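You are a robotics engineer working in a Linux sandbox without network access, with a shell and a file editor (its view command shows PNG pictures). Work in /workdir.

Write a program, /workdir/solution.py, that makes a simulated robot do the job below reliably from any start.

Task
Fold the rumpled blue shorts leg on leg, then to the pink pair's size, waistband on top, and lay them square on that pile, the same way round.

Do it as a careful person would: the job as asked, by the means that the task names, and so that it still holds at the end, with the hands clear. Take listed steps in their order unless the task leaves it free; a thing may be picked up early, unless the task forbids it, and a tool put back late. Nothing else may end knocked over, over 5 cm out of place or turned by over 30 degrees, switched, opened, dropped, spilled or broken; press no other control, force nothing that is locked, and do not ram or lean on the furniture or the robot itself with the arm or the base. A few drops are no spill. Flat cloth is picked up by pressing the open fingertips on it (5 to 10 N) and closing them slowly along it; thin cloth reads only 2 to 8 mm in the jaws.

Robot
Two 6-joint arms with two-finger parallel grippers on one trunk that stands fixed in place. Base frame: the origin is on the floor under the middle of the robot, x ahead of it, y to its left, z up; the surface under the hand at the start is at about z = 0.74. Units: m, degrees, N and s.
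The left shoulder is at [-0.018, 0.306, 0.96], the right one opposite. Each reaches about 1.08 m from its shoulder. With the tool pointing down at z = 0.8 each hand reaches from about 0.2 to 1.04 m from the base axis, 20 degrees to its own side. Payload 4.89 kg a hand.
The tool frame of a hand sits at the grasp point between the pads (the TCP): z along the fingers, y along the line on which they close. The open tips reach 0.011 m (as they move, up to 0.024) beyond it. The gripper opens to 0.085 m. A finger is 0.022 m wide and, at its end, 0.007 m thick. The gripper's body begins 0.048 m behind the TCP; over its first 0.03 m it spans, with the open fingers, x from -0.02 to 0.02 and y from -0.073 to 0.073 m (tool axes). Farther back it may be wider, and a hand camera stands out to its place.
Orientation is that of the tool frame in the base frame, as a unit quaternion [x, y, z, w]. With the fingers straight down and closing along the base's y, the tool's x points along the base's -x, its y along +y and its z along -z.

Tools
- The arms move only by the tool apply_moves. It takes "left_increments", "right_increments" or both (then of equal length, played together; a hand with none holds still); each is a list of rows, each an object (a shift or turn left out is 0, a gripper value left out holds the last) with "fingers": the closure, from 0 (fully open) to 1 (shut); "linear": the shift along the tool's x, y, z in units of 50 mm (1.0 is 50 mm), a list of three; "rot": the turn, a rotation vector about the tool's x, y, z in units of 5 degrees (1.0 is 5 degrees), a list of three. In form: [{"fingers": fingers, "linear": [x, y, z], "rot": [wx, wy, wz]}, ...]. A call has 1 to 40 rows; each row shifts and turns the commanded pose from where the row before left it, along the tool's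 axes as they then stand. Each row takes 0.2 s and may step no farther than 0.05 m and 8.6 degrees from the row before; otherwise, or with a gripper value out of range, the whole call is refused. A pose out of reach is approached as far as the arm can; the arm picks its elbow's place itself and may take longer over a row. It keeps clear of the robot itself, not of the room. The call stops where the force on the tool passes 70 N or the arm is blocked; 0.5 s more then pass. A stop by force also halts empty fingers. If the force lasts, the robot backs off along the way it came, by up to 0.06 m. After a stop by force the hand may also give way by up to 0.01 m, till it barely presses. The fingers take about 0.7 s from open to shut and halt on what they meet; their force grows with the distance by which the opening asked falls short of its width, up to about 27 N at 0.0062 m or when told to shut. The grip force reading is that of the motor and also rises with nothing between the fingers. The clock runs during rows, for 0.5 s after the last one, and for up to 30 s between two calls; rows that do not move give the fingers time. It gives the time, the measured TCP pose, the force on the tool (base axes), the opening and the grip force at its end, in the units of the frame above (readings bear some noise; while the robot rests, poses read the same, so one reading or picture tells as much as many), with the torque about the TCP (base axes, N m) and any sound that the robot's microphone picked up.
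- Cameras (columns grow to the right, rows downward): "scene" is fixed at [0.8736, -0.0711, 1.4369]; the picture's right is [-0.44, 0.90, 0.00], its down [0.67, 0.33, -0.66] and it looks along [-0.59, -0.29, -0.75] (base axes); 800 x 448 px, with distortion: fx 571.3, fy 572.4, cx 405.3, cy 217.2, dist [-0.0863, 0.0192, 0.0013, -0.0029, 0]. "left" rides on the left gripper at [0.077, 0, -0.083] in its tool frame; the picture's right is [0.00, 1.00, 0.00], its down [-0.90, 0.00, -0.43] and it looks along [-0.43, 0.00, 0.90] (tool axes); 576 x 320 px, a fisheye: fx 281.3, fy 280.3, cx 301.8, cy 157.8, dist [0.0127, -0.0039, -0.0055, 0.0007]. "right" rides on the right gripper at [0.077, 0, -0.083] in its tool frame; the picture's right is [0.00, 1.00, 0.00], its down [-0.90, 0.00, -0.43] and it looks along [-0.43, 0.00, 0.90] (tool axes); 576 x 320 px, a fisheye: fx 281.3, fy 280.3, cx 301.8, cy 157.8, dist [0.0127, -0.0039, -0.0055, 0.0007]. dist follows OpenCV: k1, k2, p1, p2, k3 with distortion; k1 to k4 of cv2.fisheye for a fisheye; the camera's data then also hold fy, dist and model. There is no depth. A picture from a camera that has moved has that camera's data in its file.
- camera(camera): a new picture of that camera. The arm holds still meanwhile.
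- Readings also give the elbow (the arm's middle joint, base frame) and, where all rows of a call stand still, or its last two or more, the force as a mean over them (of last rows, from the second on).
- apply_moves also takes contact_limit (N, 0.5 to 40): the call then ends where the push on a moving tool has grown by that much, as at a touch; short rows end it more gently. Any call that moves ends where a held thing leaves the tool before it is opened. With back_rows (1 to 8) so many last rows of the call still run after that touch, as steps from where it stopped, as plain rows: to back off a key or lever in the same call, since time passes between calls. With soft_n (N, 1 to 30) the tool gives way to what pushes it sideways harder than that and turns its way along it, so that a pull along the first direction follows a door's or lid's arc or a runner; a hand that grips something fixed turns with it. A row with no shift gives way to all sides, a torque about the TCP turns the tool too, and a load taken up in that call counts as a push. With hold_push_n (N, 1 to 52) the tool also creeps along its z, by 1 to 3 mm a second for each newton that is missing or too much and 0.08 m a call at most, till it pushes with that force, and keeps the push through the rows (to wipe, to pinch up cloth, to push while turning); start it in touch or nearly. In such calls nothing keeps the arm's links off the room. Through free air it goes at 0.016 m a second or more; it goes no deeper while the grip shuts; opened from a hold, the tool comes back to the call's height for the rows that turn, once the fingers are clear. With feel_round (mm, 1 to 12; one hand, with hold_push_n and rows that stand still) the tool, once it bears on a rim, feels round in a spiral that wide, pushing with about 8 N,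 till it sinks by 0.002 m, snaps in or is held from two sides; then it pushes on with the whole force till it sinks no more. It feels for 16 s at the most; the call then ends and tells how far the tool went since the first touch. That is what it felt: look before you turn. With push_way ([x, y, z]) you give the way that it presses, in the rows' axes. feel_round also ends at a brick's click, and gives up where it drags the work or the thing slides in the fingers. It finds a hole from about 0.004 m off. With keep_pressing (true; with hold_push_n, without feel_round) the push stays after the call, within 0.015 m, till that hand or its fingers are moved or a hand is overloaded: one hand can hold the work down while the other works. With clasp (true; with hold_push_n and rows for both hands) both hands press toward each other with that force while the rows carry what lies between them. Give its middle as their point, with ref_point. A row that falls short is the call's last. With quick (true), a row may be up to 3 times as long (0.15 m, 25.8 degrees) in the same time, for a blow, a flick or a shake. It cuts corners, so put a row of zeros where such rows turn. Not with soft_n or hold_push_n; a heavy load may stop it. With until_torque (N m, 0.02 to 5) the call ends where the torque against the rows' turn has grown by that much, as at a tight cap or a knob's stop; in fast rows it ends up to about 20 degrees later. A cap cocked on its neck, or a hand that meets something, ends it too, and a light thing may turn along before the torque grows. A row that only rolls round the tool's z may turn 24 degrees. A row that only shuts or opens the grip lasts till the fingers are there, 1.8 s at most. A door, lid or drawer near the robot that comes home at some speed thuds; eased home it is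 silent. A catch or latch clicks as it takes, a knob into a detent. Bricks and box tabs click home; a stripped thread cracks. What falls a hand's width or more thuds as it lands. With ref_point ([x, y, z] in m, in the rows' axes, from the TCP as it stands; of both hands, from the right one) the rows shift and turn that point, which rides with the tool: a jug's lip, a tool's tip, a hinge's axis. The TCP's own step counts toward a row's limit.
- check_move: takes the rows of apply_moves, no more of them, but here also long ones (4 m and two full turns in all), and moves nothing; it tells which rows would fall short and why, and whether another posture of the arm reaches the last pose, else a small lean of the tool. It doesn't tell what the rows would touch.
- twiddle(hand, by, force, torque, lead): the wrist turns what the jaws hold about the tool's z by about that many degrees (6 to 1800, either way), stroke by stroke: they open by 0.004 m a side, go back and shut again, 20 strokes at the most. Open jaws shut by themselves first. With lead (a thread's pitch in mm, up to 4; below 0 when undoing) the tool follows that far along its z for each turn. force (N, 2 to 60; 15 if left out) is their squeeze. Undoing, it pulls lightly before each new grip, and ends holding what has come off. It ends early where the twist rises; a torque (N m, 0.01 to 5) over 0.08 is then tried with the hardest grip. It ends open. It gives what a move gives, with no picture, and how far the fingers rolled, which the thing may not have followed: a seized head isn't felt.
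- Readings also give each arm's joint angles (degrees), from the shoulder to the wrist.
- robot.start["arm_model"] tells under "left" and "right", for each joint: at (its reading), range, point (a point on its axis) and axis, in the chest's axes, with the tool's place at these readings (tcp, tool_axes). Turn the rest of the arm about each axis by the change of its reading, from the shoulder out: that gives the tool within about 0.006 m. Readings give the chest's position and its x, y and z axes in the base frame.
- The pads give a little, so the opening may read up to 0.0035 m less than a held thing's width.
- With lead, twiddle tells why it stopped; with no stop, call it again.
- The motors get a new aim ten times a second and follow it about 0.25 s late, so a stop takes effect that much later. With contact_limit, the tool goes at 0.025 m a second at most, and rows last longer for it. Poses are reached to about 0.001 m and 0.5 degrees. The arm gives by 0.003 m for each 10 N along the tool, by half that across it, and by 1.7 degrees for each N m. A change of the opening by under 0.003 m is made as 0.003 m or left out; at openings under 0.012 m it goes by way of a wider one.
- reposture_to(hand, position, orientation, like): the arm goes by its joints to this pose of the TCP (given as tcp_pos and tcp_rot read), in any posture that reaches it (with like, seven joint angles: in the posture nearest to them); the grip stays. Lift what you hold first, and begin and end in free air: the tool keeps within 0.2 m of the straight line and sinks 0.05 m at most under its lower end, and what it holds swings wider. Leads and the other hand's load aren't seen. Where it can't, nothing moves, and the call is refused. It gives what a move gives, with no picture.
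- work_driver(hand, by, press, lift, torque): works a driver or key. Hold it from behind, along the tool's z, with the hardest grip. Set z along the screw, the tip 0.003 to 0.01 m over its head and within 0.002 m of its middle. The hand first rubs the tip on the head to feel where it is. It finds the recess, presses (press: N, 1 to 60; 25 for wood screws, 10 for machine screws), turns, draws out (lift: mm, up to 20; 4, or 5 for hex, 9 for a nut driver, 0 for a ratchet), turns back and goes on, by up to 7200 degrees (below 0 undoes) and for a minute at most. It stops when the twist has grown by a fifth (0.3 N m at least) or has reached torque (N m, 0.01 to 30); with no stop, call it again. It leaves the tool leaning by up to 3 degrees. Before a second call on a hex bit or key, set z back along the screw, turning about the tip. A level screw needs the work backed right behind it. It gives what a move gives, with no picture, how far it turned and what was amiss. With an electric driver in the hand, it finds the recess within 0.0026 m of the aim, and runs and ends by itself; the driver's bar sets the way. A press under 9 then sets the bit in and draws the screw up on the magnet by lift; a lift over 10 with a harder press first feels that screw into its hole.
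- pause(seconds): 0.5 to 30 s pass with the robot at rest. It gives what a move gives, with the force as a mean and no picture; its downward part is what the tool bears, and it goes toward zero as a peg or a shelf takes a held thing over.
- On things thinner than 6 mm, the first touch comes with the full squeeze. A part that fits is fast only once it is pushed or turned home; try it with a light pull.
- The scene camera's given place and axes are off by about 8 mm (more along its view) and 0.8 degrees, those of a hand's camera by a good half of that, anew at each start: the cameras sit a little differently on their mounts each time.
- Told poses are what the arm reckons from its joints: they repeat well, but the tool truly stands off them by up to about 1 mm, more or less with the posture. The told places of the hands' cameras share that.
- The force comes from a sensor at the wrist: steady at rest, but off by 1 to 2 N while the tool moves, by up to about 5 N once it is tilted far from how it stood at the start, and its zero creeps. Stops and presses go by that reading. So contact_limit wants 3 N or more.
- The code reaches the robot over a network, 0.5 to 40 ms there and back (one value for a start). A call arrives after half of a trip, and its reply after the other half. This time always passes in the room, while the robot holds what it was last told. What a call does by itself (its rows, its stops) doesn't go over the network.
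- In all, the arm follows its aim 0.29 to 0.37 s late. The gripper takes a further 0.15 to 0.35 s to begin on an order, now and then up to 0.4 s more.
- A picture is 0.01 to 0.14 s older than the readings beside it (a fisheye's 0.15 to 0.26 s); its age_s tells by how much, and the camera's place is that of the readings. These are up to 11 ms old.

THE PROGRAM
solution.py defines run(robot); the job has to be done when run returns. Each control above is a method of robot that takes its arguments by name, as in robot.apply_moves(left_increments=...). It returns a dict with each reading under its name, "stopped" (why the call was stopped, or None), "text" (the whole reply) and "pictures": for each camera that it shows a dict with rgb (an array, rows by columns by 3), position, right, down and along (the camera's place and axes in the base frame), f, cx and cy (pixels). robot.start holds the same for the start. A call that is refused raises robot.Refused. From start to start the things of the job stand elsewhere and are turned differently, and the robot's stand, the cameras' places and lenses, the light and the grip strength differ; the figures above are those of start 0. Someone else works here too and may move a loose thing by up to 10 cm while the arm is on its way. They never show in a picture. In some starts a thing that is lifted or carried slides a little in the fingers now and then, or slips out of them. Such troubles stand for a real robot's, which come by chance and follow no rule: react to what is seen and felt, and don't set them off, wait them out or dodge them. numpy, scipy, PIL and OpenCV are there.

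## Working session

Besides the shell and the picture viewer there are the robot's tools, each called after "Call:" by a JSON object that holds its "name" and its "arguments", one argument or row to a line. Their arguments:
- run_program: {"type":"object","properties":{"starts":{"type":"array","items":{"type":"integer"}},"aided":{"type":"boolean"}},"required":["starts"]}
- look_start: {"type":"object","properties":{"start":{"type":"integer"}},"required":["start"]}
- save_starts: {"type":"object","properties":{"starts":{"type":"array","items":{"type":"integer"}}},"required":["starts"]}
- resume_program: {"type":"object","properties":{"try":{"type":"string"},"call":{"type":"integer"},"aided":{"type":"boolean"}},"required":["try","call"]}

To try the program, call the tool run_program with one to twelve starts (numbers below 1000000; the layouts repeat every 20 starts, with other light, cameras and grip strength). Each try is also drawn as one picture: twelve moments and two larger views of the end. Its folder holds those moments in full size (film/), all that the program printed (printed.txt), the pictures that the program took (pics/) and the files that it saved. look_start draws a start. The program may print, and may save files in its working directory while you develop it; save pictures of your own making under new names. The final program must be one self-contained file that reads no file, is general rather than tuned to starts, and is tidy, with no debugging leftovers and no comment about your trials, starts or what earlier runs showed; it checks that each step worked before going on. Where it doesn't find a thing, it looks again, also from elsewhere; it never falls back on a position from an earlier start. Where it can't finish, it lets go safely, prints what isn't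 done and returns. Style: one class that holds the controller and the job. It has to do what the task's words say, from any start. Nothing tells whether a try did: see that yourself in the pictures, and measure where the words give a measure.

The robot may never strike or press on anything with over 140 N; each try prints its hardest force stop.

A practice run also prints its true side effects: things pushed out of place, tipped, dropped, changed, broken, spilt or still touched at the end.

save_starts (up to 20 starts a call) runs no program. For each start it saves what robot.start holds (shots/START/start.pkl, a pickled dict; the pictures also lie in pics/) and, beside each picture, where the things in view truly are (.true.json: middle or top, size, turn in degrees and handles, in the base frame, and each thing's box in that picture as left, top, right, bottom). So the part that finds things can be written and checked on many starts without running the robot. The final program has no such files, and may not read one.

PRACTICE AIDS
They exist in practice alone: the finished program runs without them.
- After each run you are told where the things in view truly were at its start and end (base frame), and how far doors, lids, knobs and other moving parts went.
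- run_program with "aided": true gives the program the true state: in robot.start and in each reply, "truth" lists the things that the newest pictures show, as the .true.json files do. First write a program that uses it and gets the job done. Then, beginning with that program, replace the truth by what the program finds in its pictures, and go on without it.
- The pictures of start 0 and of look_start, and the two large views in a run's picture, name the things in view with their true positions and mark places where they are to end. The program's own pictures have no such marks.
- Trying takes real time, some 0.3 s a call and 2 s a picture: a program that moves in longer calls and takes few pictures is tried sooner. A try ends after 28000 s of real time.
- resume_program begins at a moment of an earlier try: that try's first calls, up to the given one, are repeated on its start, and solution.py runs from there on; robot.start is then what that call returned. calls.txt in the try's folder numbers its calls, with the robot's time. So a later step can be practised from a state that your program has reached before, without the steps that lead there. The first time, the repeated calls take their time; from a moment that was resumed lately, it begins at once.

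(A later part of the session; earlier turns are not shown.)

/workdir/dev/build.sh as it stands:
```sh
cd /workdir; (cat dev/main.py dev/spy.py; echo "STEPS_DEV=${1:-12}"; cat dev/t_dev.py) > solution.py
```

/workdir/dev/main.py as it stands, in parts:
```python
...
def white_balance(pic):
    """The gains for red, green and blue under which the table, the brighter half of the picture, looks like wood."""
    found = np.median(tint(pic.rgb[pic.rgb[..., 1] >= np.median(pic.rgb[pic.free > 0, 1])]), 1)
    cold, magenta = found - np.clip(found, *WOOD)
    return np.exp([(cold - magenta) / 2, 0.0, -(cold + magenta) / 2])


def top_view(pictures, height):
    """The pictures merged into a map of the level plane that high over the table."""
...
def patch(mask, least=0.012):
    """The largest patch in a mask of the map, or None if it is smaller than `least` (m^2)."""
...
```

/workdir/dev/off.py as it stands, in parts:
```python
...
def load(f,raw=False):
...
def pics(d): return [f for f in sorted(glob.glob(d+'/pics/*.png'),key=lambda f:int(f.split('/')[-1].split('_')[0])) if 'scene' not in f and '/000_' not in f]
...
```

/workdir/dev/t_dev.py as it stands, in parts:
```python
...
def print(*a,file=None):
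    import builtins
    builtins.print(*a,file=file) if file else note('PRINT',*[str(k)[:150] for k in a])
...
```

```bash
cd /workdir && sed -n 660,960p dev/main.py; cat /tmp/a.py | head -50
```

```text
    def plan_pair(self, grips, free):
        """Shares two grips out between the hands."""
        plans = []
        for left, right in permutations(grips):
            turn = wrap(90 - heading(left[0] - right[0]))
            if abs(turn) < 125:
                poses, cost = self.plan_pinches({"left": left, "right": right}, turn, free)
                plans.append((poses, cost + 0.6 * abs(turn)))
        return min(plans, key=lambda plan: plan[1])[0]

    def spread(self, widest, slack, again=False):
        """Lifts what both hands hold, stretches it and lays it out toward the robot. Gives the span at which it was taut."""
        start, poses = self.hold()

        def level(x, height, span):
            y = np.clip(0.0, self.middle[1] - 0.045, self.middle[1] + 0.03) if slack else self.middle[1] - 0.015
            return np.array([x, min(y, self.room.left - 0.165 - span / 2), height, 90, span])

        end = max(np.clip(self.room.near + 0.06, 0.325, 0.545), self.room.near + 0.045)
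        x, span = min(end + 0.135, FARTHEST - 0.355), start[4] - 0.005
        self.carry([poses(*start + (level(x, 0.53, span) - start) * [t, t, rise, t, 1])
                    for t, rise in ((0.05, 0.2), (0.25, 0.45), (0.5, 0.7), (0.75, 0.9), (1, 1))], 0.22)
        while span < widest and self.tension() < 2.2:
            span += 0.025 if slack and self.tension() < 1.0 else 0.007
            self.carry([poses(*level(x, 0.53, span))])
        taut = span - 0.0008 * self.tension()
        span = min(taut - slack, 0.6)
        narrowing = max(span - 2 * (self.room.left - self.middle[1] - 0.125), 0)
        kind = "waist" if not slack else "wide" if taut > 0.45 else "narrow"
        far = min(end + (0.6 if kind == "wide" and not again else 0.49), FARTHEST)
        path, speed = FLINGS[kind], 0.62
        if far > self.room.back - 0.1:
            far, path, speed = min(self.room.back - 0.04, FARTHEST), SWEEPS[kind], 0.48
        self.carry([poses(*level(far + (end - far) * t, height, span - narrowing * t * t) + [0, aside, 0, 0, 0])
                    for t, height, aside in path], speed)
        self.release(HANDS)
        return taut

    def corner_grip(self, shorts, point, angle):
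        """A sharp corner is pinched from both its edges, a blunt one across its edge; each miss moves the grip inward."""
        way = inward(shorts, point)
        depth, jaws = (0.022, 90) if (angle < 115) == (self.misses % 2 == 0) else (0.016, 0)
        for more in (0.0, 0.015, 0.03):
            xy = point + (depth + 0.008 * self.misses + more) * way
            if self.pinchable(xy):
                return xy, heading(way) + jaws
        return None

    def open_out(self, shorts, again=False):
        """Spreads the shorts by two sharp corners far apart along one side: new ones, or `again` by those last held."""
        def merit(pair):
            (a, angle_a), (b, angle_b) = pair
            reused = (self.times_held(a) + self.times_held(b)) ** 1.4
            aside = abs((shorts.centre - a) @ left_of(unit(b - a)))
            return distance(a, b) + aside - 0.002 * (max(angle_a, 95) + max(angle_b, 95)) + (0.11 if again else -0.11) * reused

        usable = [corner for corner in corners(shorts) if self.corner_grip(shorts, *corner)]
        pairs = [pair for pair in combinations(usable, 2) if distance(pair[0][0], pair[1][0]) > 0.22]
        for pair in sorted(pairs, key=merit, reverse=True)[:5]:
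            poses = self.plan_pair([self.corner_grip(shorts, *corner) for corner in pair], 60)
            if trespass(poses, self.room).max() < 0.008:
                times = [1 + self.times_held(poses[h][:2]) for h in HANDS]
                self.pinch(poses, 0.04)
                taut = self.spread(0.66, 0.015, again)
                self.let_go = np.repeat(self.let_go, times, 0)
                self.done[-1] = "opened by the hems" if taut > 0.595 else "opened"
                return
        self.shake_out(self.top_grip(shorts))

    def waist_grips(self, waist):
        """Grips across the waistband, near its ends."""
        return [(end + 0.022 * unit(waist.middle - end) + (0.012 + 0.006 * self.misses) * waist.down, heading(waist.down))
                for end in waist.ends]

    def lay_flat(self, shorts, waist):
        """Spreads the shorts by the ends of their waistband, or by other corners if those are out of reach."""
        grips = self.waist_grips(waist)
        poses = self.plan_pair(grips, 30)
        if trespass(poses, self.room).max() > 0.008 or not all(self.pinchable(xy) for xy, _ in grips):
            self.open_out(shorts)
            return
        self.pinch(poses, 0.04)
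        self.spread(0.365, 0.0)
        self.done[-1] = "laid flat"

    # Folding

    def fold_legs(self, shorts, waist):
        """Lifts the shorts by their centre line, waistband high, so that the legs fall together, and lays them on their side."""
        down = unit(waist.crotch - waist.middle)
        grips = {"left": (waist.crotch - (0.016 + 0.006 * self.misses) * down, heading(down) + 90),
                 "right": (waist.middle + (0.02 if lies_front_up(shorts, waist) else 0.038) * down, heading(down) + 90)}
        angle, tilt, depth = 68, 30, 0.46
        self.pinch(self.plan_pinches(grips, angle - heading(down))[0], 0.048)
        start, poses = self.hold()
        span, way = start[4], toward(angle - 90)
        reach, drop = span * toward(tilt)
        aside = np.clip(self.room_needed() - 0.11, 0.0, 0.042)
        end = [min(self.room.back - 0.125, 0.96), self.middle[1] - 0.19 + aside] + reach / 2 * toward(angle)
        top = np.array([*end - way * (depth + 0.09), depth + 0.035 - drop / 2, angle, span])
        lift = ((0, 0.25, 0), (0, 0.55, 0.1), (0.1, 0.95, 0.3), (0.5, 1, 0.65), (1, 1, 1))
        self.carry([poses(*start + (top - start) * [t, t, rise, turn, 1], tilt) for t, rise, turn in lift])
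        brush = [poses(*top + [*way * ahead, -sink, 0, 0], tilt) for ahead, sink in ((0.0, 0.025), (0.15, 0.095))]
        low = poses(*end - way * drop, 0.01 + drop / 2, angle, span, tilt)
        self.carry([*brush, low, {**low, "right": low["right"] + [*way * drop, -drop, 0, 0, 0]}], 0.16)
        self.release(HANDS, 0.03, (0.03, 0.0))
        self.done[-1] = "leg on leg"

    def fold_grips(self, shorts, axis):
        """Grips near both ends of the line at which the shorts fold to the pile's length and width."""
        length, width = self.pile.size
        folds = []
        for flare in np.arange(13.0, 16.6, 0.5):
            down = toward(heading(axis) - flare)
            along, across = shorts.outline @ down, shorts.outline @ left_of(down)
            fold = np.percentile(along, 1) + length - 0.008
            ends = across[np.abs(along - fold) < 0.012]
            inner, outer = ends[ends < ends.mean()].mean(), ends[ends > ends.mean()].mean()
            grips = {h: (fold * down + at * left_of(down), heading(down)) for h, at in zip(HANDS, (inner + 0.035, outer - 0.03))}
            folds.append((abs(across.max() - inner + 0.005 - width), grips))
        return min(folds, key=lambda fold: fold[0])[1]

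    def lay_path(self, centre, span):
        """Holds along which the hanging, folded shorts are laid on a pile there."""
        length, width = self.pile.size
        fold = centre - (length / 2 - 0.022) * self.pile.up + (span / 2 + 0.037 - width / 2) * self.pile.out
        return [(*fold + ahead * self.pile.up, PILE + height, heading(-self.pile.out), span)
                for ahead, height in ((0.285, 0.295), (0.27, 0.255), (0.14, 0.125), (0.0, 0.015))]

    def fold_onto_pile(self, shorts, axis):
        """Lifts the shorts across the hips, so that they fold to size, and lays them on the pile, waistband on top."""
        grips = self.fold_grips(shorts, axis)
        line = grips["left"][0] - grips["right"][0]
        self.pinch(self.plan_pinches(grips, wrap(heading(-self.pile.out) - heading(line)))[0], 0.065, 0.0045)
        start, poses = self.hold()
        top, *rest = self.lay_path(self.pile.centre, start[4] + 0.005)
        self.carry([poses(*start + (top - start) * [t, t, rise, turn, rise])
                    for t, rise, turn in ((0, 0.4, 0), (0, 0.85, 0), (0.05, 1, 0.3), (0.3, 1, 0.6), (0.7, 1, 0.9), (1, 1, 1))], 0.16)
        self.done[-1] = "on the pile"
        self.carry([poses(*hold) for hold in rest], 0.12)
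        self.release(HANDS, 0.05)

    # Bringing the pile within reach of both hands

    def room_needed(self):
        """How far the pile has to come out along the table for both hands to work over it."""
        def fits(hold, most):
            x, y, height, angle, span = hold
            poses = leaned({h: pose_at((x, y) + SIDE[h] * span / 2 * toward(angle), height, -90) for h in HANDS}, self.room)
            return trespass(poses, self.room).max() < 0.005 and all(np.linalg.norm(p[4:]) < most for p in poses.values())

        for shift in (0.0, *np.arange(0.06, 0.25, 0.02)):
            leans = np.array([45, 45, 35, 25]) + (0 if shift else 8)
            if all(map(fits, self.lay_path(self.pile.centre + [0, shift], 0.21), leans)):
                break
        return shift

    def draw_pile(self, by):
        """Slides the pile to the left under the right hand's fingertips."""
        if self.home is None:
            self.home = self.pile.centre
        spot = self.pile.centre + [-0.005, 0.045]
        self.move([{"right": pose_at(spot, PILE + 0.08, -90)}], opening=JAW)
        self.follow([{"right": pose_at(spot, PILE - shortening(JAW), -90)}], 0.1)
        self.send({"right": [{}] * 5}, hold_push_n=16)
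        count = int(by / 0.014) + 1
        self.drawn = True
        self.send({"right": [{"linear": (axes(self.pose("right"))[1] * (by + 0.008) / count / 0.05).tolist()}] * count}, hold_push_n=16)
        self.pile.centre = self.pile.centre + [0, by]
        self.move([self.lifted(["right"], 0.1)], 0.2)
        self.see_pile(self.pile.centre)

    def push_pile_home(self):
        """Pushes the pile back to its place by its side."""
        def tips(centre, gap, height):
            return {"right": pose_at(centre + [-0.009, self.pile.outline[:, 1].max() + gap], height, -90, (0, -25))}

        self.move([tips(self.pile.centre, 0.045, 0.12)], opening=JAW)
        self.follow([tips(self.pile.centre, 0.045, 0.002)], 0.15)
        self.follow([tips(self.home, 0.005, 0.002)], 0.06)
        self.pile.centre, self.drawn = self.home, False
        self.follow([tips(self.home, 0.05, 0.01), tips(self.home, 0.06, 0.15)], 0.2)

    # The job

    def see_packet(self):
        return self.search("blue", PILE + 0.01, self.look_at_pile, self.pile.centre)

    def finish(self):
        """Checks the shorts on the pile and puts the pile back. If they do not lie neatly, takes them off again."""
        limit = min(0.7 + self.steps / 100, 1.0)
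        self.stand_aside("left")
        packet = self.see_packet()
        neat = untidiness(packet, self.pile) < limit
        if self.drawn:
            self.push_pile_home()
            packet = self.see_packet()
            neat = neat and untidiness(packet, self.pile) < limit + 0.25
        if neat or self.steps > LAST_REDO:
            self.done.append("neat" if neat else "left untidy on the pile")
            return
        self.done.append("found untidy")
        waistband = self.pile.centre + (self.pile.size[0] / 2 - 0.035) * self.pile.up
        if distance(packet.points, waistband).min() < 0.01:
            self.shake_out((waistband, heading(self.pile.out)))

    def fold_to_size(self, shorts):
        """Brings the pile within reach, or, once it is, folds the shorts onto it."""
        axis = find_strip(shorts, 1.15 if self.drawn else 1.0)
        if axis is None or self.misses >= 3:
            self.done.append("found untidy")
            self.misses = 0
            return
        if not self.drawn:
            self.see_pile(self.pile.centre)
            shift = self.room_needed()
            if shift:
                self.draw_pile(shift)
                return
        self.fold_onto_pile(shorts, axis)

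    def work_toward_leg_on_leg(self, shorts):
        """Folds the legs together once the shorts lie flat; until then, spreads them by the best hold that shows."""
        last = self.done[-1]
        leeway = min(1 + self.steps / 40, 2.0) + self.misses
        waist = find_waistband(shorts) if self.misses < 3 else None
        in_vain = waist and last == "laid flat" and (distance(*waist.ends) < 0.335 or self.done[-2] == last)
        bunched = shorts.area < 0.09 and last not in ("found", "shaken out")
        again = last == "opened by the hems" and self.done[-2] != last and shorts.area > 0.145
        circling = (all(step.startswith("opened") for step in self.done[-4:])
                    or all(step.startswith(("opened", "laid")) for step in self.done[-7:]))
        if waist and lies_flat(shorts, waist, leeway):
            self.fold_legs(shorts, waist)
        elif waist and not in_vain:
            self.lay_flat(shorts, waist)
        elif bunched or last == "found untidy" or self.misses >= 3 or (circling and not again):
            self.shake_out(self.top_grip(shorts))
        else:
            self.open_out(shorts, again)

    def advance(self):
        """Looks at the shorts and does the step that they call for."""
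        if self.done[-1] == "sought":
            self.get_bearings()
        elif self.drawn and (self.setbacks > 3 or self.done[-1] not in ("leg on leg", "on the pile")):
            self.stand_aside("left")
            self.push_pile_home()
        elif self.done[-1] == "on the pile":
            self.finish()
        elif self.done[-1] == "leg on leg":
            self.fold_to_size(self.survey())
        else:
            self.work_toward_leg_on_leg(self.survey())

    def recover(self):
        """Lays down whatever still hangs from a hand, lets go and lifts the hands clear."""
        for attempt in range(5):
            hanging = [h for h in HANDS if self.holds(h) and self.pose(h)[2] > TABLE + 0.15]
            try:
                if hanging and attempt < 2:
                    self.send({OTHER[hanging[0]]: [{"fingers": 0.0}]})
                    self.stand_aside(OTHER[hanging[0]])
                    self.trail(hanging[0])
                else:
                    self.send({h: [{"fingers": 0.4}] for h in HANDS})
                    if any(self.pose(h)[2] < TABLE + 0.3 for h in HANDS):
                        self.move([self.lifted(HANDS, 0.1)], 0.2)
                return
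            except (Setback, self.robot.Refused) as trouble:
                print("While letting go:", trouble)

    def work(self):
        """Goes on step by step until the job is done or cannot be, and says which."""
        while (self.done[-1] not in ("neat", "left untidy on the pile")
               and self.steps < MOST_STEPS + 3 * self.drawn and self.setbacks < MOST_SETBACKS):
            self.steps += 1
            try:
                self.advance()
                self.setbacks = 0
            except (Setback, self.robot.Refused) as trouble:
                print("Setback:", trouble)
                self.setbacks += 1
                self.recover()
        if self.done[-1] == "neat":
            print("Done: the blue shorts lie neatly folded on the pile.")
        else:
            print("Not done: the blue shorts do not lie neatly folded on the pile; they were last", self.done[-1])
        if self.drawn:
            print("Not done: the pile is not back in its place.")


def run(robot):
    ShortsFolder(robot).work()
import sys,os;sys.path.insert(0,'/workdir/dev')
import off
from off import *
np.set_printoptions(precision=3,suppress=True,linewidth=160)
off.mounts=lambda d:{h:np.zeros(7) for h in M.HANDS}
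def pose(f):
    p=NS(**json.load(open(f[:-4]+'.json')))
    told=np.column_stack([p.right,p.down,p.along])
    C=np.array([[0,-.9,-.43],[1,0,0],[0,-.43,.9]]);C/=np.linalg.norm(C,axis=0)
    R=told@C.T;tip=np.array(p.position)-R@M.CAMERA
    _,_,z,w=Rot.from_matrix(R*[-1,1,-1]).as_quat()
    return np.array([*tip,M.wrap(2*M.heading((w,z))),*M.unit(R[:2,2])*np.degrees(np.arccos(min(-R[2,2],1)))])
P=pics('runs/044_start2008')
for f in P: print(f[-14:],pose(f))
v=M.top_view([load(f) for f in P[:2]],.02)
for c in 'blue','pink':
    s=M.patch(getattr(v,c));print(c,s and (s.centre,s.area,s.points.min(0),s.points.max(0)))
ims=[]
for i in (0,2,4):
    v=M.top_view([load(f) for f in P[i:i+2]],.02);s=M.patch(v.pink);print(i,s and (s.centre,s.area))
    im=np.clip(v.rgb,0,255).astype(np.uint8);im2=im.copy();im2[v.pink]=(0,255,0)
    ims.append(np.hstack([im[::-1,::-1,::-1],im2[::-1,::-1,::-1]]))
    m=(np.abs(M.GRID-[.60,-.44]).max(-1)<.08)&v.seen
    if m.any(): print('pile colour',np.percentile(v.cold[m],[5,50,95]),np.percentile(v.magenta[m],[5,50,95]))
cv2.imwrite('dev/m1.png',cv2.resize(np.vstack(ims),None,fx=.7,fy=.7))
P=pics('runs/044_start2018')
for f in P[-66:-36]: print(f[-14:],pose(f))
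```

```bash
cd /workdir && cat dev/off.py | head -40; cat > /tmp/b.py <<'E'
import sys,os,glob;sys.path.insert(0,'/workdir/dev')
import off
from off import *
np.set_printoptions(precision=3,suppress=True,linewidth=160)
off.mounts=lambda d:{h:np.zeros(7) for h in M.HANDS}
for d in sorted(glob.glob('runs/04[34]_start*')):
    P=pics(d)
    ps=[load(f) for f in P[:2]]
    for p in ps: p.gains=M.white_balance(p)
    v=M.top_view(ps,.02)
    b,p=M.patch(v.blue),M.patch(v.pink,.03)
    print(d[-9:],[q.gains for q in ps],b and (b.centre,round(b.area,3)),p and (p.centre,round(p.area,3)))
E
python3 /tmp/b.py
```

```text
"""offline: load run pictures as main.py picture objects"""
import sys,json,glob,re,ast,cv2,numpy as np
sys.path.insert(0,'/workdir/dev')
import main as M
from types import SimpleNamespace as NS
from scipy.spatial.transform import Rotation as Rot
def mounts(d):
    for l in open(d+'/log.txt'):
        if l.startswith("  # {'left'"): return {h:np.array(v)/1000 for h,v in ast.literal_eval(l[4:]).items()}
    return {h:np.zeros(7) for h in M.HANDS}
def load(f,raw=False):
    p=NS(**json.load(open(f[:-4]+'.json')));p.rgb=cv2.imread(f)[:,:,::-1].copy()
    m=mounts(f.split('/pics')[0])['left' if 'left' in f else 'right']
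    told=np.column_stack([p.right,p.down,p.along])
    C=np.array([[0,-.9,-.43],[1,0,0],[0,-.43,.9]]);C/=np.linalg.norm(C,axis=0)
    R=told@C.T;tip=np.array(p.position)-R@M.CAMERA
    _,_,z,w=Rot.from_matrix(R*[-1,1,-1]).as_quat()
    pose=np.array([*tip,2*M.heading((w,z)),*M.unit(R[:2,2])*np.degrees(np.arccos(min(-R[2,2],1)))])
    p.axes=told;p.position=np.array(p.position);p.free=M.past_fingers(p,pose)
    p.gains=gains(f) if not raw else np.ones(3)
    return M.trued(p,np.r_[m,0][:7])
_G={}
def gains(f):
    d=f.split('/pics')[0];h='left' if 'left' in f else 'right'
    if (d,h) not in _G: _G[d,h]=M.white_balance(load([g for g in pics(d) if h in g][0],True))
    return _G[d,h]
def pics(d): return [f for f in sorted(glob.glob(d+'/pics/*.png'),key=lambda f:int(f.split('/')[-1].split('_')[0])) if 'scene' not in f and '/000_' not in f]
def crop(a,c,r):
    i=((np.array(c)-M.GRID[0,0])/M.CELL).round().astype(int);n=int(r/M.CELL)
    a=np.pad(a,[(300,300),(300,300)]+[(0,0)]*(a.ndim-2))
    return a[i[0]+300-n:i[0]+300+n,i[1]+300-n:i[1]+300+n][::-1,::-1]
PILES={0:(.522,-.766),1:(.422,-.566),4:(.422,-.566),17:(.422,-.566),2:(.472,-.566),3:(.522,-.666),5:(.572,-.716),6:(.422,-.366),7:(.622,-.466),8:(.622,-.466),9:(.572,-.416),10:(.572,-.416),11:(.572,-.666),12:(.522,-.466),15:(.522,-.466),13:(.472,-.416),14:(.422,-.616),16:(.422,-.666),18:(.722,-.466),19:(.472,-.666)}
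def pile(d): return np.array(PILES[int(d.split('start')[1].split('_')[0])%20])
def surveys(d):
    """(call number, tag, files) for each shown view"""
    P=pics(d);calls=[int(l[1:l.index(']')]) for l in open(d+'/log.txt') if '] camera' in l and 'scene' not in l]
    F=dict(zip(calls,P))
    for f in sorted(glob.glob(d+'/v*.png')):
        n=int(f.split('/v')[-1][:3]);yield n,f.split('_')[-1][:-4],[F[k] for k in (n-1,n) if k in F]
def truths(d):
start1000 [array([1., 1., 1.]), array([0.997, 1.   , 0.997])] (array([ 0.58 , -0.313]), 0.064) (array([ 0.515, -0.738]), 0.066)
start1001 [array([0.997, 1.   , 0.997]), array([0.99, 1.  , 1.01])] (array([ 0.501, -0.1  ]), 0.063) (array([ 0.414, -0.551]), 0.075)
start1002 [array([1., 1., 1.]), array([1., 1., 1.])] (array([ 0.503, -0.084]), 0.062) (array([ 0.466, -0.551]), 0.074)
start1003 [array([1., 1., 1.]), array([1., 1., 1.])] (array([ 0.511, -0.186]), 0.063) (array([ 0.51 , -0.639]), 0.07)
start1005 [array([0.987, 1.   , 0.987]), array([0.992, 1.   , 0.992])] (array([ 0.635, -0.311]), 0.064) (array([ 0.572, -0.709]), 0.077)
start1006 [array([1.001, 1.   , 1.001]), array([0.963, 1.   , 1.038])] (array([0.525, 0.026]), 0.061) (array([ 0.414, -0.346]), 0.073)
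start1007 [array([1., 1., 1.]), array([1., 1., 1.])] (array([0.668, 0.006]), 0.06) (array([ 0.618, -0.454]), 0.075)
start1009 [array([1.008, 1.   , 1.008]), array([1.009, 1.   , 1.009])] (array([0.623, 0.041]), 0.063) (array([ 0.557, -0.405]), 0.073)
start1011 [array([1.006, 1.   , 1.006]), array([1.019, 1.   , 1.019])] (array([ 0.586, -0.185]), 0.061) (array([ 0.571, -0.643]), 0.072)
start1013 [array([0.998, 1.   , 1.002]), array([1., 1., 1.])] (array([0.533, 0.068]), 0.063) (array([ 0.462, -0.395]), 0.072)
start1016 [array([1., 1., 1.]), array([1., 1., 1.])] (array([ 0.478, -0.184]), 0.06) (array([ 0.418, -0.634]), 0.071)
start1018 [array([1.002, 1.   , 0.998]), array([1.049, 1.   , 0.953])] (array([0.738, 0.014]), 0.058) (array([ 0.706, -0.447]), 0.074)
start2000 [array([1., 1., 1.]), array([1., 1., 1.])] (array([ 0.581, -0.319]), 0.066) (array([ 0.521, -0.746]), 0.065)
start2004 [array([1., 1., 1.]), array([1., 1., 1.])] (array([ 0.466, -0.122]), 0.064) (array([ 0.417, -0.553]), 0.076)
start2005 [array([1.006, 1.   , 1.006]), array([0.994, 1.   , 1.013])] (array([ 0.629, -0.305]), 0.061) (array([ 0.561, -0.695]), 0.072)
start2008 [array([1., 1., 1.]), array([1.198, 1.   , 0.862])] (array([ 0.67, -0.02]), 0.06) (array([ 0.612, -0.45 ]), 0.07)
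start2010 [array([1., 1., 1.]), array([1., 1., 1.])] (array([0.652, 0.002]), 0.062) (array([ 0.56 , -0.399]), 0.073)
start2011 [array([1.004, 1.   , 0.995]), array([1., 1., 1.])] (array([ 0.583, -0.184]), 0.063) (array([ 0.565, -0.647]), 0.075)
start2012 [array([1.016, 1.   , 0.984]), array([1.008, 1.   , 0.992])] (array([ 0.554, -0.013]), 0.063) (array([ 0.515, -0.451]), 0.072)
start2014 [array([0.998, 1.   , 0.998]), array([1.003, 1.   , 0.997])] (array([ 0.495, -0.189]), 0.064) (array([ 0.402, -0.605]), 0.076)
start2015 [array([1., 1., 1.]), array([0.995, 1.   , 1.005])] (array([ 0.62 , -0.006]), 0.062) (array([ 0.508, -0.449]), 0.073)
start2017 [array([1., 1., 1.]), array([1., 1., 1.])] (array([ 0.422, -0.095]), 0.063) (array([ 0.419, -0.536]), 0.07)
start2018 [array([0.984, 1.   , 0.977]), array([1.004, 1.   , 0.963])] (array([0.744, 0.012]), 0.064) (array([ 0.708, -0.454]), 0.074)
start2019 [array([1., 1., 1.]), array([1., 1., 1.])] (array([ 0.502, -0.174]), 0.065) (array([ 0.455, -0.658]), 0.076)
```

```bash
cd /workdir && sh dev/build.sh 12 && timeout 500 python3 dev/fake.py 6 2>&1 | tail -25; cp dev/main.py solution.py
```

```text
6     T [[0.5, 0, 0.74], [0.5, 0, 0.74], [0.5, 0, 0.74], [0.5, 0, 0.74]] [0.5, 0, 0.74] None top 0.8 None
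   # seen pile [ 0.422 -0.362] [0.272 0.3  ] -0.0
   # pile [ 0.422 -0.362] [0.272 0.3  ] -0.0 room [-0.21   0.47  -0.175  0.858]
   # {'left': [-1.7, -2.6, -0.0, 1.8, -1.4, -0.1, 2.9], 'right': [2.0, -0.7, 1.1, -0.5, 1.0, -1.5, 5.6]}
   # STATE found -> heap t 8 area 0.051 creases 0 [99, 76, 130, 89] None None
   # taut 0.672
   # STATE opened by the hems -> waist t 38 area 0.227 creases 0 [101, 110, 118, 91, 114, 111] [0.368 0.299 0.002] BACK
   # taut 0.368
   # STATE laid flat -> flat t 64 area 0.227 creases 0 [116, 100, 117, 118, 90, 115] [0.368 0.296 0.002] BACK
   # STATE leg on leg -> strip t 87 area 0.108 creases 0 [88, 108, 103, 116] None None
   # seen pile [ 0.422 -0.361] [0.272 0.302] -0.0
   # PACKET 0.61 near,left,far,right [-2. -2. -2. -2.] size [0.268 0.298] apart 0.0013 creases 0 t 115.60000000000002
   # PRINT Done: the blue shorts lie neatly folded on the pile.
   # DONE ['sought', 'found', 'opened by the hems', 'laid flat', 'leg on leg', 'on the pile', 'neat'] t 115.60000000000002
```

```bash
cd /workdir && cp dev/main.py dev/main_046.py && cmp dev/main.py solution.py && ls runs | grep -c "start30[0-9][0-9]"
```

```text
0
```

Call:
{"name": "run_program", "arguments": {
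  "starts": [3000,3018,3002,3003,3004,3005,3007,3008,3010,3011,3013,3016]
}}

```text
start 3000: the program ran to its end; ended at 215 s after 102 calls; force stops 0; side effects: none; picture: runs/046_start3000/film.png
truly, at the start (base frame, m): blue shorts middle [0.58, -0.301, 0.762], its own corners (two of the hem, then the upper outer ends) [[0.577, -0.32, 0.741], [0.613, -0.212, 0.741], [0.501, -0.314, 0.778], [0.668, -0.246, 0.741]], the middle of its top edge [0.614, -0.246, 0.741], 28% lying open; teal miniature middle [0.505, 0.107, 0.768], turned -86.0 degrees; white miniature middle [0.569, 0.107, 0.768], turned -84.0 degrees; ribboned lid middle [0.402, 0.17, 0.769], turned 0.0 degrees; purple miniature middle [0.505, 0.171, 0.768], turned -91.0 degrees; orange miniature middle [0.633, 0.107, 0.768], turned -95.0 degrees; red miniature middle [0.569, 0.171, 0.768], turned -89.0 degrees; folded pink shorts middle [0.522, -0.766, 0.764], turned -89.0 degrees; blue miniature middle [0.633, 0.171, 0.768], turned -87.0 degrees; yellow miniature middle [0.505, 0.235, 0.768], turned -96.0 degrees; folded grey shorts middle [0.504, -0.781, 0.748], turned -91.0 degrees; pink miniature middle [0.569, 0.235, 0.768], turned -94.0 degrees; green miniature middle [0.633, 0.235, 0.768], turned -92.0 degrees
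truly, at the end (base frame, m): blue shorts middle [0.507, -0.738, 0.783], its own corners (two of the hem, then the upper outer ends) [[0.561, -0.897, 0.773], [0.582, -0.901, 0.785], [0.664, -0.772, 0.776], [0.649, -0.78, 0.796]], the middle of its top edge [0.648, -0.613, 0.804], 30% lying open; folded pink shorts middle [0.521, -0.763, 0.764], turned -90.0 degrees; folded grey shorts middle [0.503, -0.764, 0.748], turned -91.0 degrees; yellow miniature middle [0.505, 0.235, 0.768], turned -96.0 degrees; ribboned lid middle [0.402, 0.17, 0.769], turned 0.0 degrees; pink miniature middle [0.569, 0.235, 0.768], turned -94.0 degrees; purple miniature middle [0.505, 0.171, 0.768], turned -91.0 degrees; red miniature middle [0.569, 0.171, 0.768], turned -89.0 degrees; green miniature middle [0.633, 0.235, 0.768], turned -92.0 degrees; teal miniature middle [0.505, 0.107, 0.768], turned -86.0 degrees
Done: the blue shorts lie neatly folded on the pile.

start 3018: the program ran to its end; ended at 496 s after 251 calls; force stops 0; side effects: none; picture: runs/046_start3018/film.png
truly, at the start (base frame, m): blue shorts middle [0.738, 0.023, 0.762], its own corners (two of the hem, then the upper outer ends) [[0.735, 0.004, 0.741], [0.773, 0.111, 0.741], [0.659, 0.011, 0.778], [0.827, 0.077, 0.741]], the middle of its top edge [0.773, 0.077, 0.741], 28% lying open; folded pink shorts middle [0.722, -0.466, 0.764], turned -89.0 degrees; folded grey shorts middle [0.704, -0.481, 0.748], turned -91.0 degrees; ribboned lid middle [0.602, 0.47, 0.769], turned 0.0 degrees; teal miniature middle [0.705, 0.407, 0.768], turned -86.0 degrees
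truly, at the end (base frame, m): blue shorts middle [0.706, -0.435, 0.782], its own corners (two of the hem, then the upper outer ends) [[0.738, -0.588, 0.776], [0.762, -0.577, 0.786], [0.87, -0.475, 0.778], [0.838, -0.494, 0.801]], the middle of its top edge [0.859, -0.316, 0.799], 31% lying open; folded pink shorts middle [0.721, -0.462, 0.764], turned -89.0 degrees; folded grey shorts middle [0.705, -0.459, 0.748], turned -91.0 degrees; ribboned lid middle [0.602, 0.47, 0.769], turned 0.0 degrees
Done: the blue shorts lie neatly folded on the pile.

start 3002: the program ran to its end; ended at 212 s after 104 calls; force stops 0; side effects: none; picture: runs/046_start3002/film.png
truly, at the start (base frame, m): blue shorts middle [0.498, -0.071, 0.762], its own corners (two of the hem, then the upper outer ends) [[0.49, -0.09, 0.741], [0.55, 0.008, 0.741], [0.418, -0.067, 0.778], [0.595, -0.037, 0.741]], the middle of its top edge [0.542, -0.026, 0.741], 28% lying open; folded pink shorts middle [0.472, -0.566, 0.764], turned -89.0 degrees; folded grey shorts middle [0.454, -0.581, 0.748], turned -91.0 degrees; orange miniature middle [0.583, 0.307, 0.768], turned -95.0 degrees; white miniature middle [0.519, 0.307, 0.768], turned -84.0 degrees; teal miniature middle [0.455, 0.307, 0.768], turned -86.0 degrees; blue miniature middle [0.583, 0.371, 0.768], turned -87.0 degrees; red miniature middle [0.519, 0.371, 0.768], turned -89.0 degrees; purple miniature middle [0.455, 0.371, 0.768], turned -91.0 degrees
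truly, at the end (base frame, m): blue shorts middle [0.456, -0.539, 0.783], its own corners (two of the hem, then the upper outer ends) [[0.513, -0.689, 0.791], [0.493, -0.705, 0.773], [0.601, -0.595, 0.803], [0.615, -0.562, 0.776]], the middle of its top edge [0.606, -0.428, 0.788], 30% lying open; folded pink shorts middle [0.472, -0.566, 0.764], turned -89.0 degrees; purple miniature middle [0.455, 0.371, 0.768], turned -91.0 degrees; ribboned lid middle [0.352, 0.37, 0.769], turned 0.0 degrees; folded grey shorts middle [0.454, -0.581, 0.748], turned -91.0 degrees; yellow miniature middle [0.455, 0.435, 0.768], turned -96.0 degrees; red miniature middle [0.519, 0.371, 0.768], turned -89.0 degrees; pink miniature middle [0.519, 0.435, 0.768], turned -94.0 degrees; teal miniature middle [0.455, 0.307, 0.768], turned -86.0 degrees; white miniature middle [0.519, 0.307, 0.768], turned -84.0 degrees; blue miniature middle [0.583, 0.371, 0.768], turned -87.0 degrees; green miniature middle [0.583, 0.435, 0.768], turned -92.0 degrees; orange miniature middle [0.583, 0.307, 0.768], turned -95.0 degrees
Done: the blue shorts lie neatly folded on the pile.

start 3003: the program ran to its end; ended at 433 s after 219 calls; force stops 0; side effects: none; picture: runs/046_start3003/film.png
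truly, at the start (base frame, m): blue shorts middle [0.509, -0.177, 0.762], its own corners (two of the hem, then the upper outer ends) [[0.503, -0.196, 0.741], [0.553, -0.094, 0.741], [0.429, -0.18, 0.778], [0.603, -0.134, 0.741]], the middle of its top edge [0.549, -0.127, 0.741], 28% lying open; folded pink shorts middle [0.522, -0.666, 0.764], turned -89.0 degrees; folded grey shorts middle [0.504, -0.681, 0.748], turned -91.0 degrees; white miniature middle [0.569, 0.207, 0.768], turned -84.0 degrees; teal miniature middle [0.505, 0.207, 0.768], turned -86.0 degrees; orange miniature middle [0.633, 0.207, 0.768], turned -95.0 degrees; red miniature middle [0.569, 0.271, 0.768], turned -89.0 degrees; purple miniature middle [0.505, 0.271, 0.768], turned -91.0 degrees; blue miniature middle [0.633, 0.271, 0.768], turned -87.0 degrees; ribboned lid middle [0.402, 0.27, 0.769], turned 0.0 degrees
truly, at the end (base frame, m): blue shorts middle [0.503, -0.642, 0.783], its own corners (two of the hem, then the upper outer ends) [[0.553, -0.813, 0.782], [0.578, -0.784, 0.784], [0.659, -0.69, 0.779], [0.656, -0.678, 0.8]], the middle of its top edge [0.649, -0.51, 0.793], 31% lying open; folded pink shorts middle [0.523, -0.665, 0.764], turned -90.0 degrees; ribboned lid middle [0.402, 0.27, 0.769], turned 0.0 degrees; folded grey shorts middle [0.507, -0.664, 0.748], turned -91.0 degrees; purple miniature middle [0.505, 0.271, 0.768], turned -91.0 degrees; yellow miniature middle [0.505, 0.335, 0.768], turned -96.0 degrees; teal miniature middle [0.505, 0.207, 0.768], turned -86.0 degrees; red miniature middle [0.569, 0.271, 0.768], turned -89.0 degrees; pink miniature middle [0.569, 0.335, 0.768], turned -94.0 degrees; white miniature middle [0.569, 0.207, 0.768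], turned -84.0 degrees; blue miniature middle [0.633, 0.271, 0.768], turned -87.0 degrees; green miniature middle [0.633, 0.335, 0.768], turned -92.0 degrees
Done: the blue shorts lie neatly folded on the pile.

start 3004: the program ran to its end; ended at 173 s after 85 calls; force stops 0; side effects: none; picture: runs/046_start3004/film.png
truly, at the start (base frame, m): blue shorts middle [0.452, -0.114, 0.762], its own corners (two of the hem, then the upper outer ends) [[0.455, -0.133, 0.741], [0.459, -0.019, 0.741], [0.381, -0.149, 0.778], [0.52, -0.035, 0.741]], the middle of its top edge [0.469, -0.052, 0.741], 28% lying open; orange miniature middle [0.533, 0.307, 0.768], turned -95.0 degrees; folded pink shorts middle [0.422, -0.566, 0.764], turned -89.0 degrees; white miniature middle [0.469, 0.307, 0.768], turned -84.0 degrees; folded grey shorts middle [0.404, -0.58, 0.748], turned -91.0 degrees; teal miniature middle [0.405, 0.307, 0.768], turned -86.0 degrees; blue miniature middle [0.533, 0.371, 0.768], turned -87.0 degrees; red miniature middle [0.469, 0.371, 0.768], turned -89.0 degrees
truly, at the end (base frame, m): blue shorts middle [0.407, -0.546, 0.784], its own corners (two of the hem, then the upper outer ends) [[0.486, -0.683, 0.806], [0.45, -0.717, 0.78], [0.555, -0.598, 0.801], [0.553, -0.587, 0.778]], the middle of its top edge [0.557, -0.426, 0.784], 30% lying open; folded pink shorts middle [0.422, -0.566, 0.764], turned -89.0 degrees; red miniature middle [0.469, 0.371, 0.768], turned -89.0 degrees; pink miniature middle [0.469, 0.435, 0.768], turned -94.0 degrees; purple miniature middle [0.405, 0.371, 0.768], turned -91.0 degrees; folded grey shorts middle [0.404, -0.58, 0.748], turned -91.0 degrees; yellow miniature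 middle [0.405, 0.435, 0.768], turned -96.0 degrees; blue miniature middle [0.533, 0.371, 0.768], turned -87.0 degrees; green miniature middle [0.533, 0.435, 0.768], turned -92.0 degrees; white miniature middle [0.469, 0.307, 0.768], turned -84.0 degrees; teal miniature middle [0.405, 0.307, 0.768], turned -86.0 degrees; orange miniature middle [0.533, 0.307, 0.768], turned -95.0 degrees; ribboned lid middle [0.302, 0.37, 0.769], turned 0.0 degrees
Done: the blue shorts lie neatly folded on the pile.

start 3005: the program ran to its end; ended at 329 s after 166 calls; force stops 0; side effects: none; picture: runs/046_start3005/film.png
truly, at the start (base frame, m): blue shorts middle [0.63, -0.298, 0.762], its own corners (two of the hem, then the upper outer ends) [[0.623, -0.317, 0.741], [0.678, -0.217, 0.741], [0.55, -0.298, 0.778], [0.726, -0.259, 0.741]], the middle of its top edge [0.672, -0.25, 0.741], 28% lying open; teal miniature middle [0.555, 0.157, 0.768], turned -86.0 degrees; white miniature middle [0.619, 0.157, 0.768], turned -84.0 degrees; folded pink shorts middle [0.572, -0.716, 0.764], turned -89.0 degrees; orange miniature middle [0.683, 0.157, 0.768], turned -95.0 degrees; folded grey shorts middle [0.554, -0.731, 0.748], turned -91.0 degrees; purple miniature middle [0.555, 0.221, 0.768], turned -91.0 degrees; red miniature middle [0.619, 0.221, 0.768], turned -89.0 degrees; ribboned lid middle [0.452, 0.22, 0.769], turned 0.0 degrees; blue miniature middle [0.683, 0.221, 0.768], turned -87.0 degrees; yellow miniature middle [0.555, 0.285, 0.768], turned -96.0 degrees; pink miniature middle [0.619, 0.285, 0.768], turned -94.0 degrees; green miniature middle [0.683, 0.285, 0.768], turned -92.0 degrees
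truly, at the end (base frame, m): blue shorts middle [0.558, -0.693, 0.784], its own corners (two of the hem, then the upper outer ends) [[0.607, -0.848, 0.774], [0.626, -0.864, 0.784], [0.717, -0.731, 0.775], [0.672, -0.754, 0.798]], the middle of its top edge [0.694, -0.57, 0.804], 29% lying open; folded pink shorts middle [0.568, -0.713, 0.764], turned -90.0 degrees; folded grey shorts middle [0.552, -0.717, 0.748], turned -92.0 degrees; ribboned lid middle [0.452, 0.22, 0.769], turned 0.0 degrees; yellow miniature middle [0.555, 0.285, 0.768], turned -96.0 degrees; purple miniature middle [0.555, 0.221, 0.768], turned -91.0 degrees; pink miniature middle [0.619, 0.285, 0.768], turned -94.0 degrees; teal miniature middle [0.555, 0.157, 0.768], turned -86.0 degrees; red miniature middle [0.619, 0.221, 0.768], turned -89.0 degrees
Setback: stopped in row 5 (left hand): the held thing left the tool; the commanded pose is now the measured one
Done: the blue shorts lie neatly folded on the pile.

start 3007: the program ran to its end; ended at 171 s after 85 calls; force stops 0; side effects: none; picture: runs/046_start3007/film.png
truly, at the start (base frame, m): blue shorts middle [0.664, 0.021, 0.762], its own corners (two of the hem, then the upper outer ends) [[0.653, 0.005, 0.741], [0.731, 0.088, 0.741], [0.587, 0.042, 0.778], [0.767, 0.034, 0.741]], the middle of its top edge [0.717, 0.056, 0.741], 28% lying open; folded pink shorts middle [0.622, -0.466, 0.764], turned -89.0 degrees; folded grey shorts middle [0.604, -0.481, 0.748], turned -91.0 degrees; teal miniature middle [0.605, 0.407, 0.768], turned -86.0 degrees; white miniature middle [0.669, 0.407, 0.768], turned -84.0 degrees; orange miniature middle [0.733, 0.407, 0.768], turned -95.0 degrees;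 purple miniature middle [0.605, 0.471, 0.768], turned -91.0 degrees; ribboned lid middle [0.502, 0.47, 0.769], turned 0.0 degrees; red miniature middle [0.669, 0.471, 0.768], turned -89.0 degrees
truly, at the end (base frame, m): blue shorts middle [0.607, -0.445, 0.783], its own corners (two of the hem, then the upper outer ends) [[0.672, -0.59, 0.791], [0.655, -0.618, 0.783], [0.744, -0.507, 0.809], [0.766, -0.474, 0.779]], the middle of its top edge [0.76, -0.333, 0.786], 31% lying open; folded pink shorts middle [0.622, -0.466, 0.764], turned -89.0 degrees; ribboned lid middle [0.502, 0.47, 0.769], turned 0.0 degrees; folded grey shorts middle [0.604, -0.481, 0.748], turned -91.0 degrees; purple miniature middle [0.605, 0.471, 0.768], turned -91.0 degrees; yellow miniature middle [0.605, 0.535, 0.768], turned -96.0 degrees; teal miniature middle [0.605, 0.407, 0.768], turned -86.0 degrees
Done: the blue shorts lie neatly folded on the pile.

start 3008: the program ran to its end; ended at 409 s after 187 calls; force stops 0; side effects: none; picture: runs/046_start3008/film.png
truly, at the start (base frame, m): blue shorts middle [0.671, -0.003, 0.762], its own corners (two of the hem, then the upper outer ends) [[0.668, -0.022, 0.741], [0.706, 0.085, 0.741], [0.592, -0.015, 0.778], [0.76, 0.051, 0.741]], the middle of its top edge [0.705, 0.051, 0.741], 28% lying open; folded pink shorts middle [0.622, -0.466, 0.764], turned -89.0 degrees; folded grey shorts middle [0.604, -0.481, 0.748], turned -91.0 degrees; white miniature middle [0.669, 0.407, 0.768], turned -84.0 degrees; teal miniature middle [0.605, 0.407, 0.768], turned -86.0 degrees; orange miniature middle [0.733, 0.407, 0.768], turned -95.0 degrees; red miniature middle [0.669, 0.471, 0.768], turned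 -89.0 degrees; purple miniature middle [0.605, 0.471, 0.768], turned -91.0 degrees; blue miniature middle [0.733, 0.471, 0.768], turned -87.0 degrees; ribboned lid middle [0.502, 0.47, 0.769], turned 0.0 degrees; pink miniature middle [0.669, 0.535, 0.768], turned -94.0 degrees; yellow miniature middle [0.605, 0.535, 0.768], turned -96.0 degrees; green miniature middle [0.733, 0.535, 0.768], turned -92.0 degrees
truly, at the end (base frame, m): blue shorts middle [0.611, -0.449, 0.783], its own corners (two of the hem, then the upper outer ends) [[0.646, -0.601, 0.773], [0.692, -0.593, 0.8], [0.764, -0.494, 0.779], [0.742, -0.502, 0.803]], the middle of its top edge [0.751, -0.32, 0.801], 29% lying open; folded pink shorts middle [0.622, -0.466, 0.764], turned -89.0 degrees; ribboned lid middle [0.502, 0.47, 0.769], turned 0.0 degrees; folded grey shorts middle [0.604, -0.481, 0.748], turned -91.0 degrees; purple miniature middle [0.605, 0.471, 0.768], turned -91.0 degrees; yellow miniature middle [0.605, 0.535, 0.768], turned -96.0 degrees; teal miniature middle [0.605, 0.407, 0.768], turned -86.0 degrees
Done: the blue shorts lie neatly folded on the pile.

start 3010: the program ran to its end; ended at 177 s after 87 calls; force stops 0; side effects: none; picture: runs/046_start3010/film.png
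truly, at the start (base frame, m): blue shorts middle [0.649, 0.014, 0.762], its own corners (two of the hem, then the upper outer ends) [[0.648, -0.006, 0.741], [0.673, 0.105, 0.741], [0.572, -0.008, 0.778], [0.731, 0.077, 0.741]], the middle of its top edge [0.677, 0.071, 0.741], 28% lying open; white miniature middle [0.619, 0.457, 0.768], turned -84.0 degrees; teal miniature middle [0.555, 0.457, 0.768], turned -86.0 degrees; orange miniature middle [0.683, 0.457, 0.768], turned -95.0 degrees; folded pink shorts middle [0.572, -0.416, 0.764], turned -89.0 degrees; folded grey shorts middle [0.554, -0.431, 0.748], turned -91.0 degrees; red miniature middle [0.619, 0.521, 0.768], turned -89.0 degrees; purple miniature middle [0.555, 0.521, 0.768], turned -91.0 degrees; blue miniature middle [0.683, 0.521, 0.768], turned -87.0 degrees; ribboned lid middle [0.452, 0.52, 0.769], turned 0.0 degrees; pink miniature middle [0.619, 0.585, 0.768], turned -94.0 degrees; yellow miniature middle [0.555, 0.585, 0.768], turned -96.0 degrees; green miniature middle [0.683, 0.585, 0.768], turned -92.0 degrees
truly, at the end (base frame, m): blue shorts middle [0.564, -0.398, 0.784], its own corners (two of the hem, then the upper outer ends) [[0.654, -0.53, 0.788], [0.633, -0.565, 0.784], [0.696, -0.457, 0.81], [0.707, -0.442, 0.778]], the middle of its top edge [0.711, -0.288, 0.789], 30% lying open; folded pink shorts middle [0.572, -0.416, 0.764], turned -89.0 degrees; ribboned lid middle [0.452, 0.52, 0.769], turned 0.0 degrees; folded grey shorts middle [0.554, -0.431, 0.748], turned -91.0 degrees; purple miniature middle [0.555, 0.521, 0.768], turned -91.0 degrees; yellow miniature middle [0.555, 0.585, 0.768], turned -96.0 degrees; teal miniature middle [0.555, 0.457, 0.768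], turned -86.0 degrees; red miniature middle [0.619, 0.521, 0.768], turned -89.0 degrees; pink miniature middle [0.619, 0.585, 0.768], turned -94.0 degrees; white miniature middle [0.619, 0.457, 0.768], turned -84.0 degrees
Done: the blue shorts lie neatly folded on the pile.

start 3011: the program ran to its end; ended at 328 s after 161 calls; force stops 0; side effects: none; picture: runs/046_start3011/film.png
truly, at the start (base frame, m): blue shorts middle [0.576, -0.175, 0.762], its own corners (two of the hem, then the upper outer ends) [[0.568, -0.193, 0.741], [0.632, -0.099, 0.741], [0.497, -0.167, 0.778], [0.676, -0.146, 0.741]], the middle of its top edge [0.624, -0.132, 0.741], 28% lying open; teal miniature middle [0.555, 0.207, 0.768], turned -86.0 degrees; white miniature middle [0.619, 0.207, 0.768], turned -84.0 degrees; folded pink shorts middle [0.572, -0.666, 0.764], turned -89.0 degrees; orange miniature middle [0.683, 0.207, 0.768], turned -95.0 degrees; folded grey shorts middle [0.554, -0.68, 0.748], turned -91.0 degrees; purple miniature middle [0.555, 0.271, 0.768], turned -91.0 degrees; red miniature middle [0.619, 0.271, 0.768], turned -89.0 degrees; ribboned lid middle [0.452, 0.27, 0.769], turned 0.0 degrees; blue miniature middle [0.683, 0.271, 0.768], turned -87.0 degrees; yellow miniature middle [0.555, 0.335, 0.768], turned -96.0 degrees; pink miniature middle [0.619, 0.335, 0.768], turned -94.0 degrees; green miniature middle [0.683, 0.335, 0.768], turned -92.0 degrees
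truly, at the end (base frame, m): blue shorts middle [0.556, -0.642, 0.783], its own corners (two of the hem, then the upper outer ends) [[0.618, -0.767, 0.792], [0.595, -0.809, 0.786], [0.697, -0.701, 0.805], [0.707, -0.677, 0.777]], the middle of its top edge [0.706, -0.527, 0.789], 30% lying open; folded pink shorts middle [0.57, -0.662, 0.764], turned -90.0 degrees; ribboned lid middle [0.452, 0.27, 0.769], turned 0.0 degrees; folded grey shorts middle [0.555, -0.662, 0.748], turned -91.0 degrees; purple miniature middle [0.555, 0.271, 0.768], turned -91.0 degrees; yellow miniature middle [0.555, 0.335, 0.768], turned -96.0 degrees; teal miniature middle [0.555, 0.207, 0.768], turned -86.0 degrees; red miniature middle [0.619, 0.271, 0.768], turned -89.0 degrees; pink miniature middle [0.619, 0.335, 0.768], turned -94.0 degrees; white miniature middle [0.619, 0.207, 0.768], turned -84.0 degrees
Done: the blue shorts lie neatly folded on the pile.

start 3013: the program ran to its end; ended at 169 s after 84 calls; force stops 0; side effects: none; picture: runs/046_start3013/film.png
truly, at the start (base frame, m): blue shorts middle [0.526, 0.079, 0.762], its own corners (two of the hem, then the upper outer ends) [[0.52, 0.06, 0.741], [0.573, 0.16, 0.741], [0.446, 0.079, 0.778], [0.622, 0.118, 0.741]], the middle of its top edge [0.568, 0.127, 0.741], 28% lying open; folded pink shorts middle [0.472, -0.416, 0.764], turned -89.0 degrees; white miniature middle [0.519, 0.457, 0.768], turned -84.0 degrees; folded grey shorts middle [0.454, -0.431, 0.748], turned -91.0 degrees; orange miniature middle [0.583, 0.457, 0.768], turned -95.0 degrees; teal miniature middle [0.455, 0.457, 0.768], turned -86.0 degrees
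truly, at the end (base frame, m): blue shorts middle [0.455, -0.393, 0.783], its own corners (two of the hem, then the upper outer ends) [[0.529, -0.526, 0.787], [0.522, -0.56, 0.784], [0.59, -0.456, 0.805], [0.607, -0.441, 0.78]], the middle of its top edge [0.61, -0.288, 0.781], 30% lying open; folded pink shorts middle [0.472, -0.416, 0.764], turned -89.0 degrees; purple miniature middle [0.455, 0.521, 0.768], turned -91.0 degrees; folded grey shorts middle [0.454, -0.431, 0.748], turned -91.0 degrees; yellow miniature middle [0.455, 0.585, 0.768], turned -96.0 degrees; ribboned lid middle [0.352, 0.52, 0.769], turned 0.0 degrees; red miniature middle [0.519, 0.521, 0.768], turned -89.0 degrees; pink miniature middle [0.519, 0.585, 0.768], turned -94.0 degrees; teal miniature middle [0.455, 0.457, 0.768], turned -86.0 degrees; white miniature middle [0.519, 0.457, 0.768], turned -84.0 degrees; blue miniature middle [0.583, 0.521, 0.768], turned -87.0 degrees; green miniature middle [0.583, 0.585, 0.768], turned -92.0 degrees; orange miniature middle [0.583, 0.457, 0.768], turned -95.0 degrees
Done: the blue shorts lie neatly folded on the pile.

start 3016: the program ran to its end; ended at 242 s after 119 calls; force stops 0; side effects: none; picture: runs/046_start3016/film.png
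truly, at the start (base frame, m): blue shorts middle [0.469, -0.177, 0.762], its own corners (two of the hem, then the upper outer ends) [[0.468, -0.197, 0.741], [0.495, -0.086, 0.741], [0.392, -0.198, 0.778], [0.552, -0.115, 0.741]], the middle of its top edge [0.498, -0.12, 0.741], 28% lying open; folded pink shorts middle [0.422, -0.666, 0.764], turned -89.0 degrees; folded grey shorts middle [0.404, -0.681, 0.748], turned -91.0 degrees; orange miniature middle [0.533, 0.207, 0.768], turned -95.0 degrees; white miniature middle [0.469, 0.207, 0.768], turned -84.0 degrees; teal miniature middle [0.405, 0.207, 0.768], turned -86.0 degrees; blue miniature middle [0.533, 0.271, 0.768], turned -87.0 degrees; red miniature middle [0.469, 0.271, 0.768], turned -89.0 degrees; purple miniature middle [0.405, 0.271, 0.768], turned -91.0 degrees
truly, at the end (base frame, m): blue shorts middle [0.4, -0.65, 0.783], its own corners (two of the hem, then the upper outer ends) [[0.487, -0.776, 0.781], [0.463, -0.821, 0.786], [0.543, -0.715, 0.804], [0.543, -0.68, 0.773]], the middle of its top edge [0.551, -0.537, 0.788], 31% lying open; folded pink shorts middle [0.421, -0.667, 0.764], turned -90.0 degrees; folded grey shorts middle [0.404, -0.665, 0.748], turned -91.0 degrees; red miniature middle [0.469, 0.271, 0.768], turned -89.0 degrees; pink miniature middle [0.469, 0.335, 0.768], turned -94.0 degrees; purple miniature middle [0.405, 0.271, 0.768], turned -91.0 degrees; yellow miniature middle [0.405, 0.335, 0.768], turned -96.0 degrees; blue miniature middle [0.533, 0.271, 0.768], turned -87.0 degrees; green miniature middle [0.533, 0.335, 0.768], turned -92.0 degrees; white miniature middle [0.469, 0.207, 0.768], turned -84.0 degrees; teal miniature middle [0.405, 0.207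, 0.768], turned -86.0 degrees; ribboned lid middle [0.302, 0.27, 0.769], turned 0.0 degrees; orange miniature middle [0.533, 0.207, 0.768], turned -95.0 degrees
Done: the blue shorts lie neatly folded on the pile.
```

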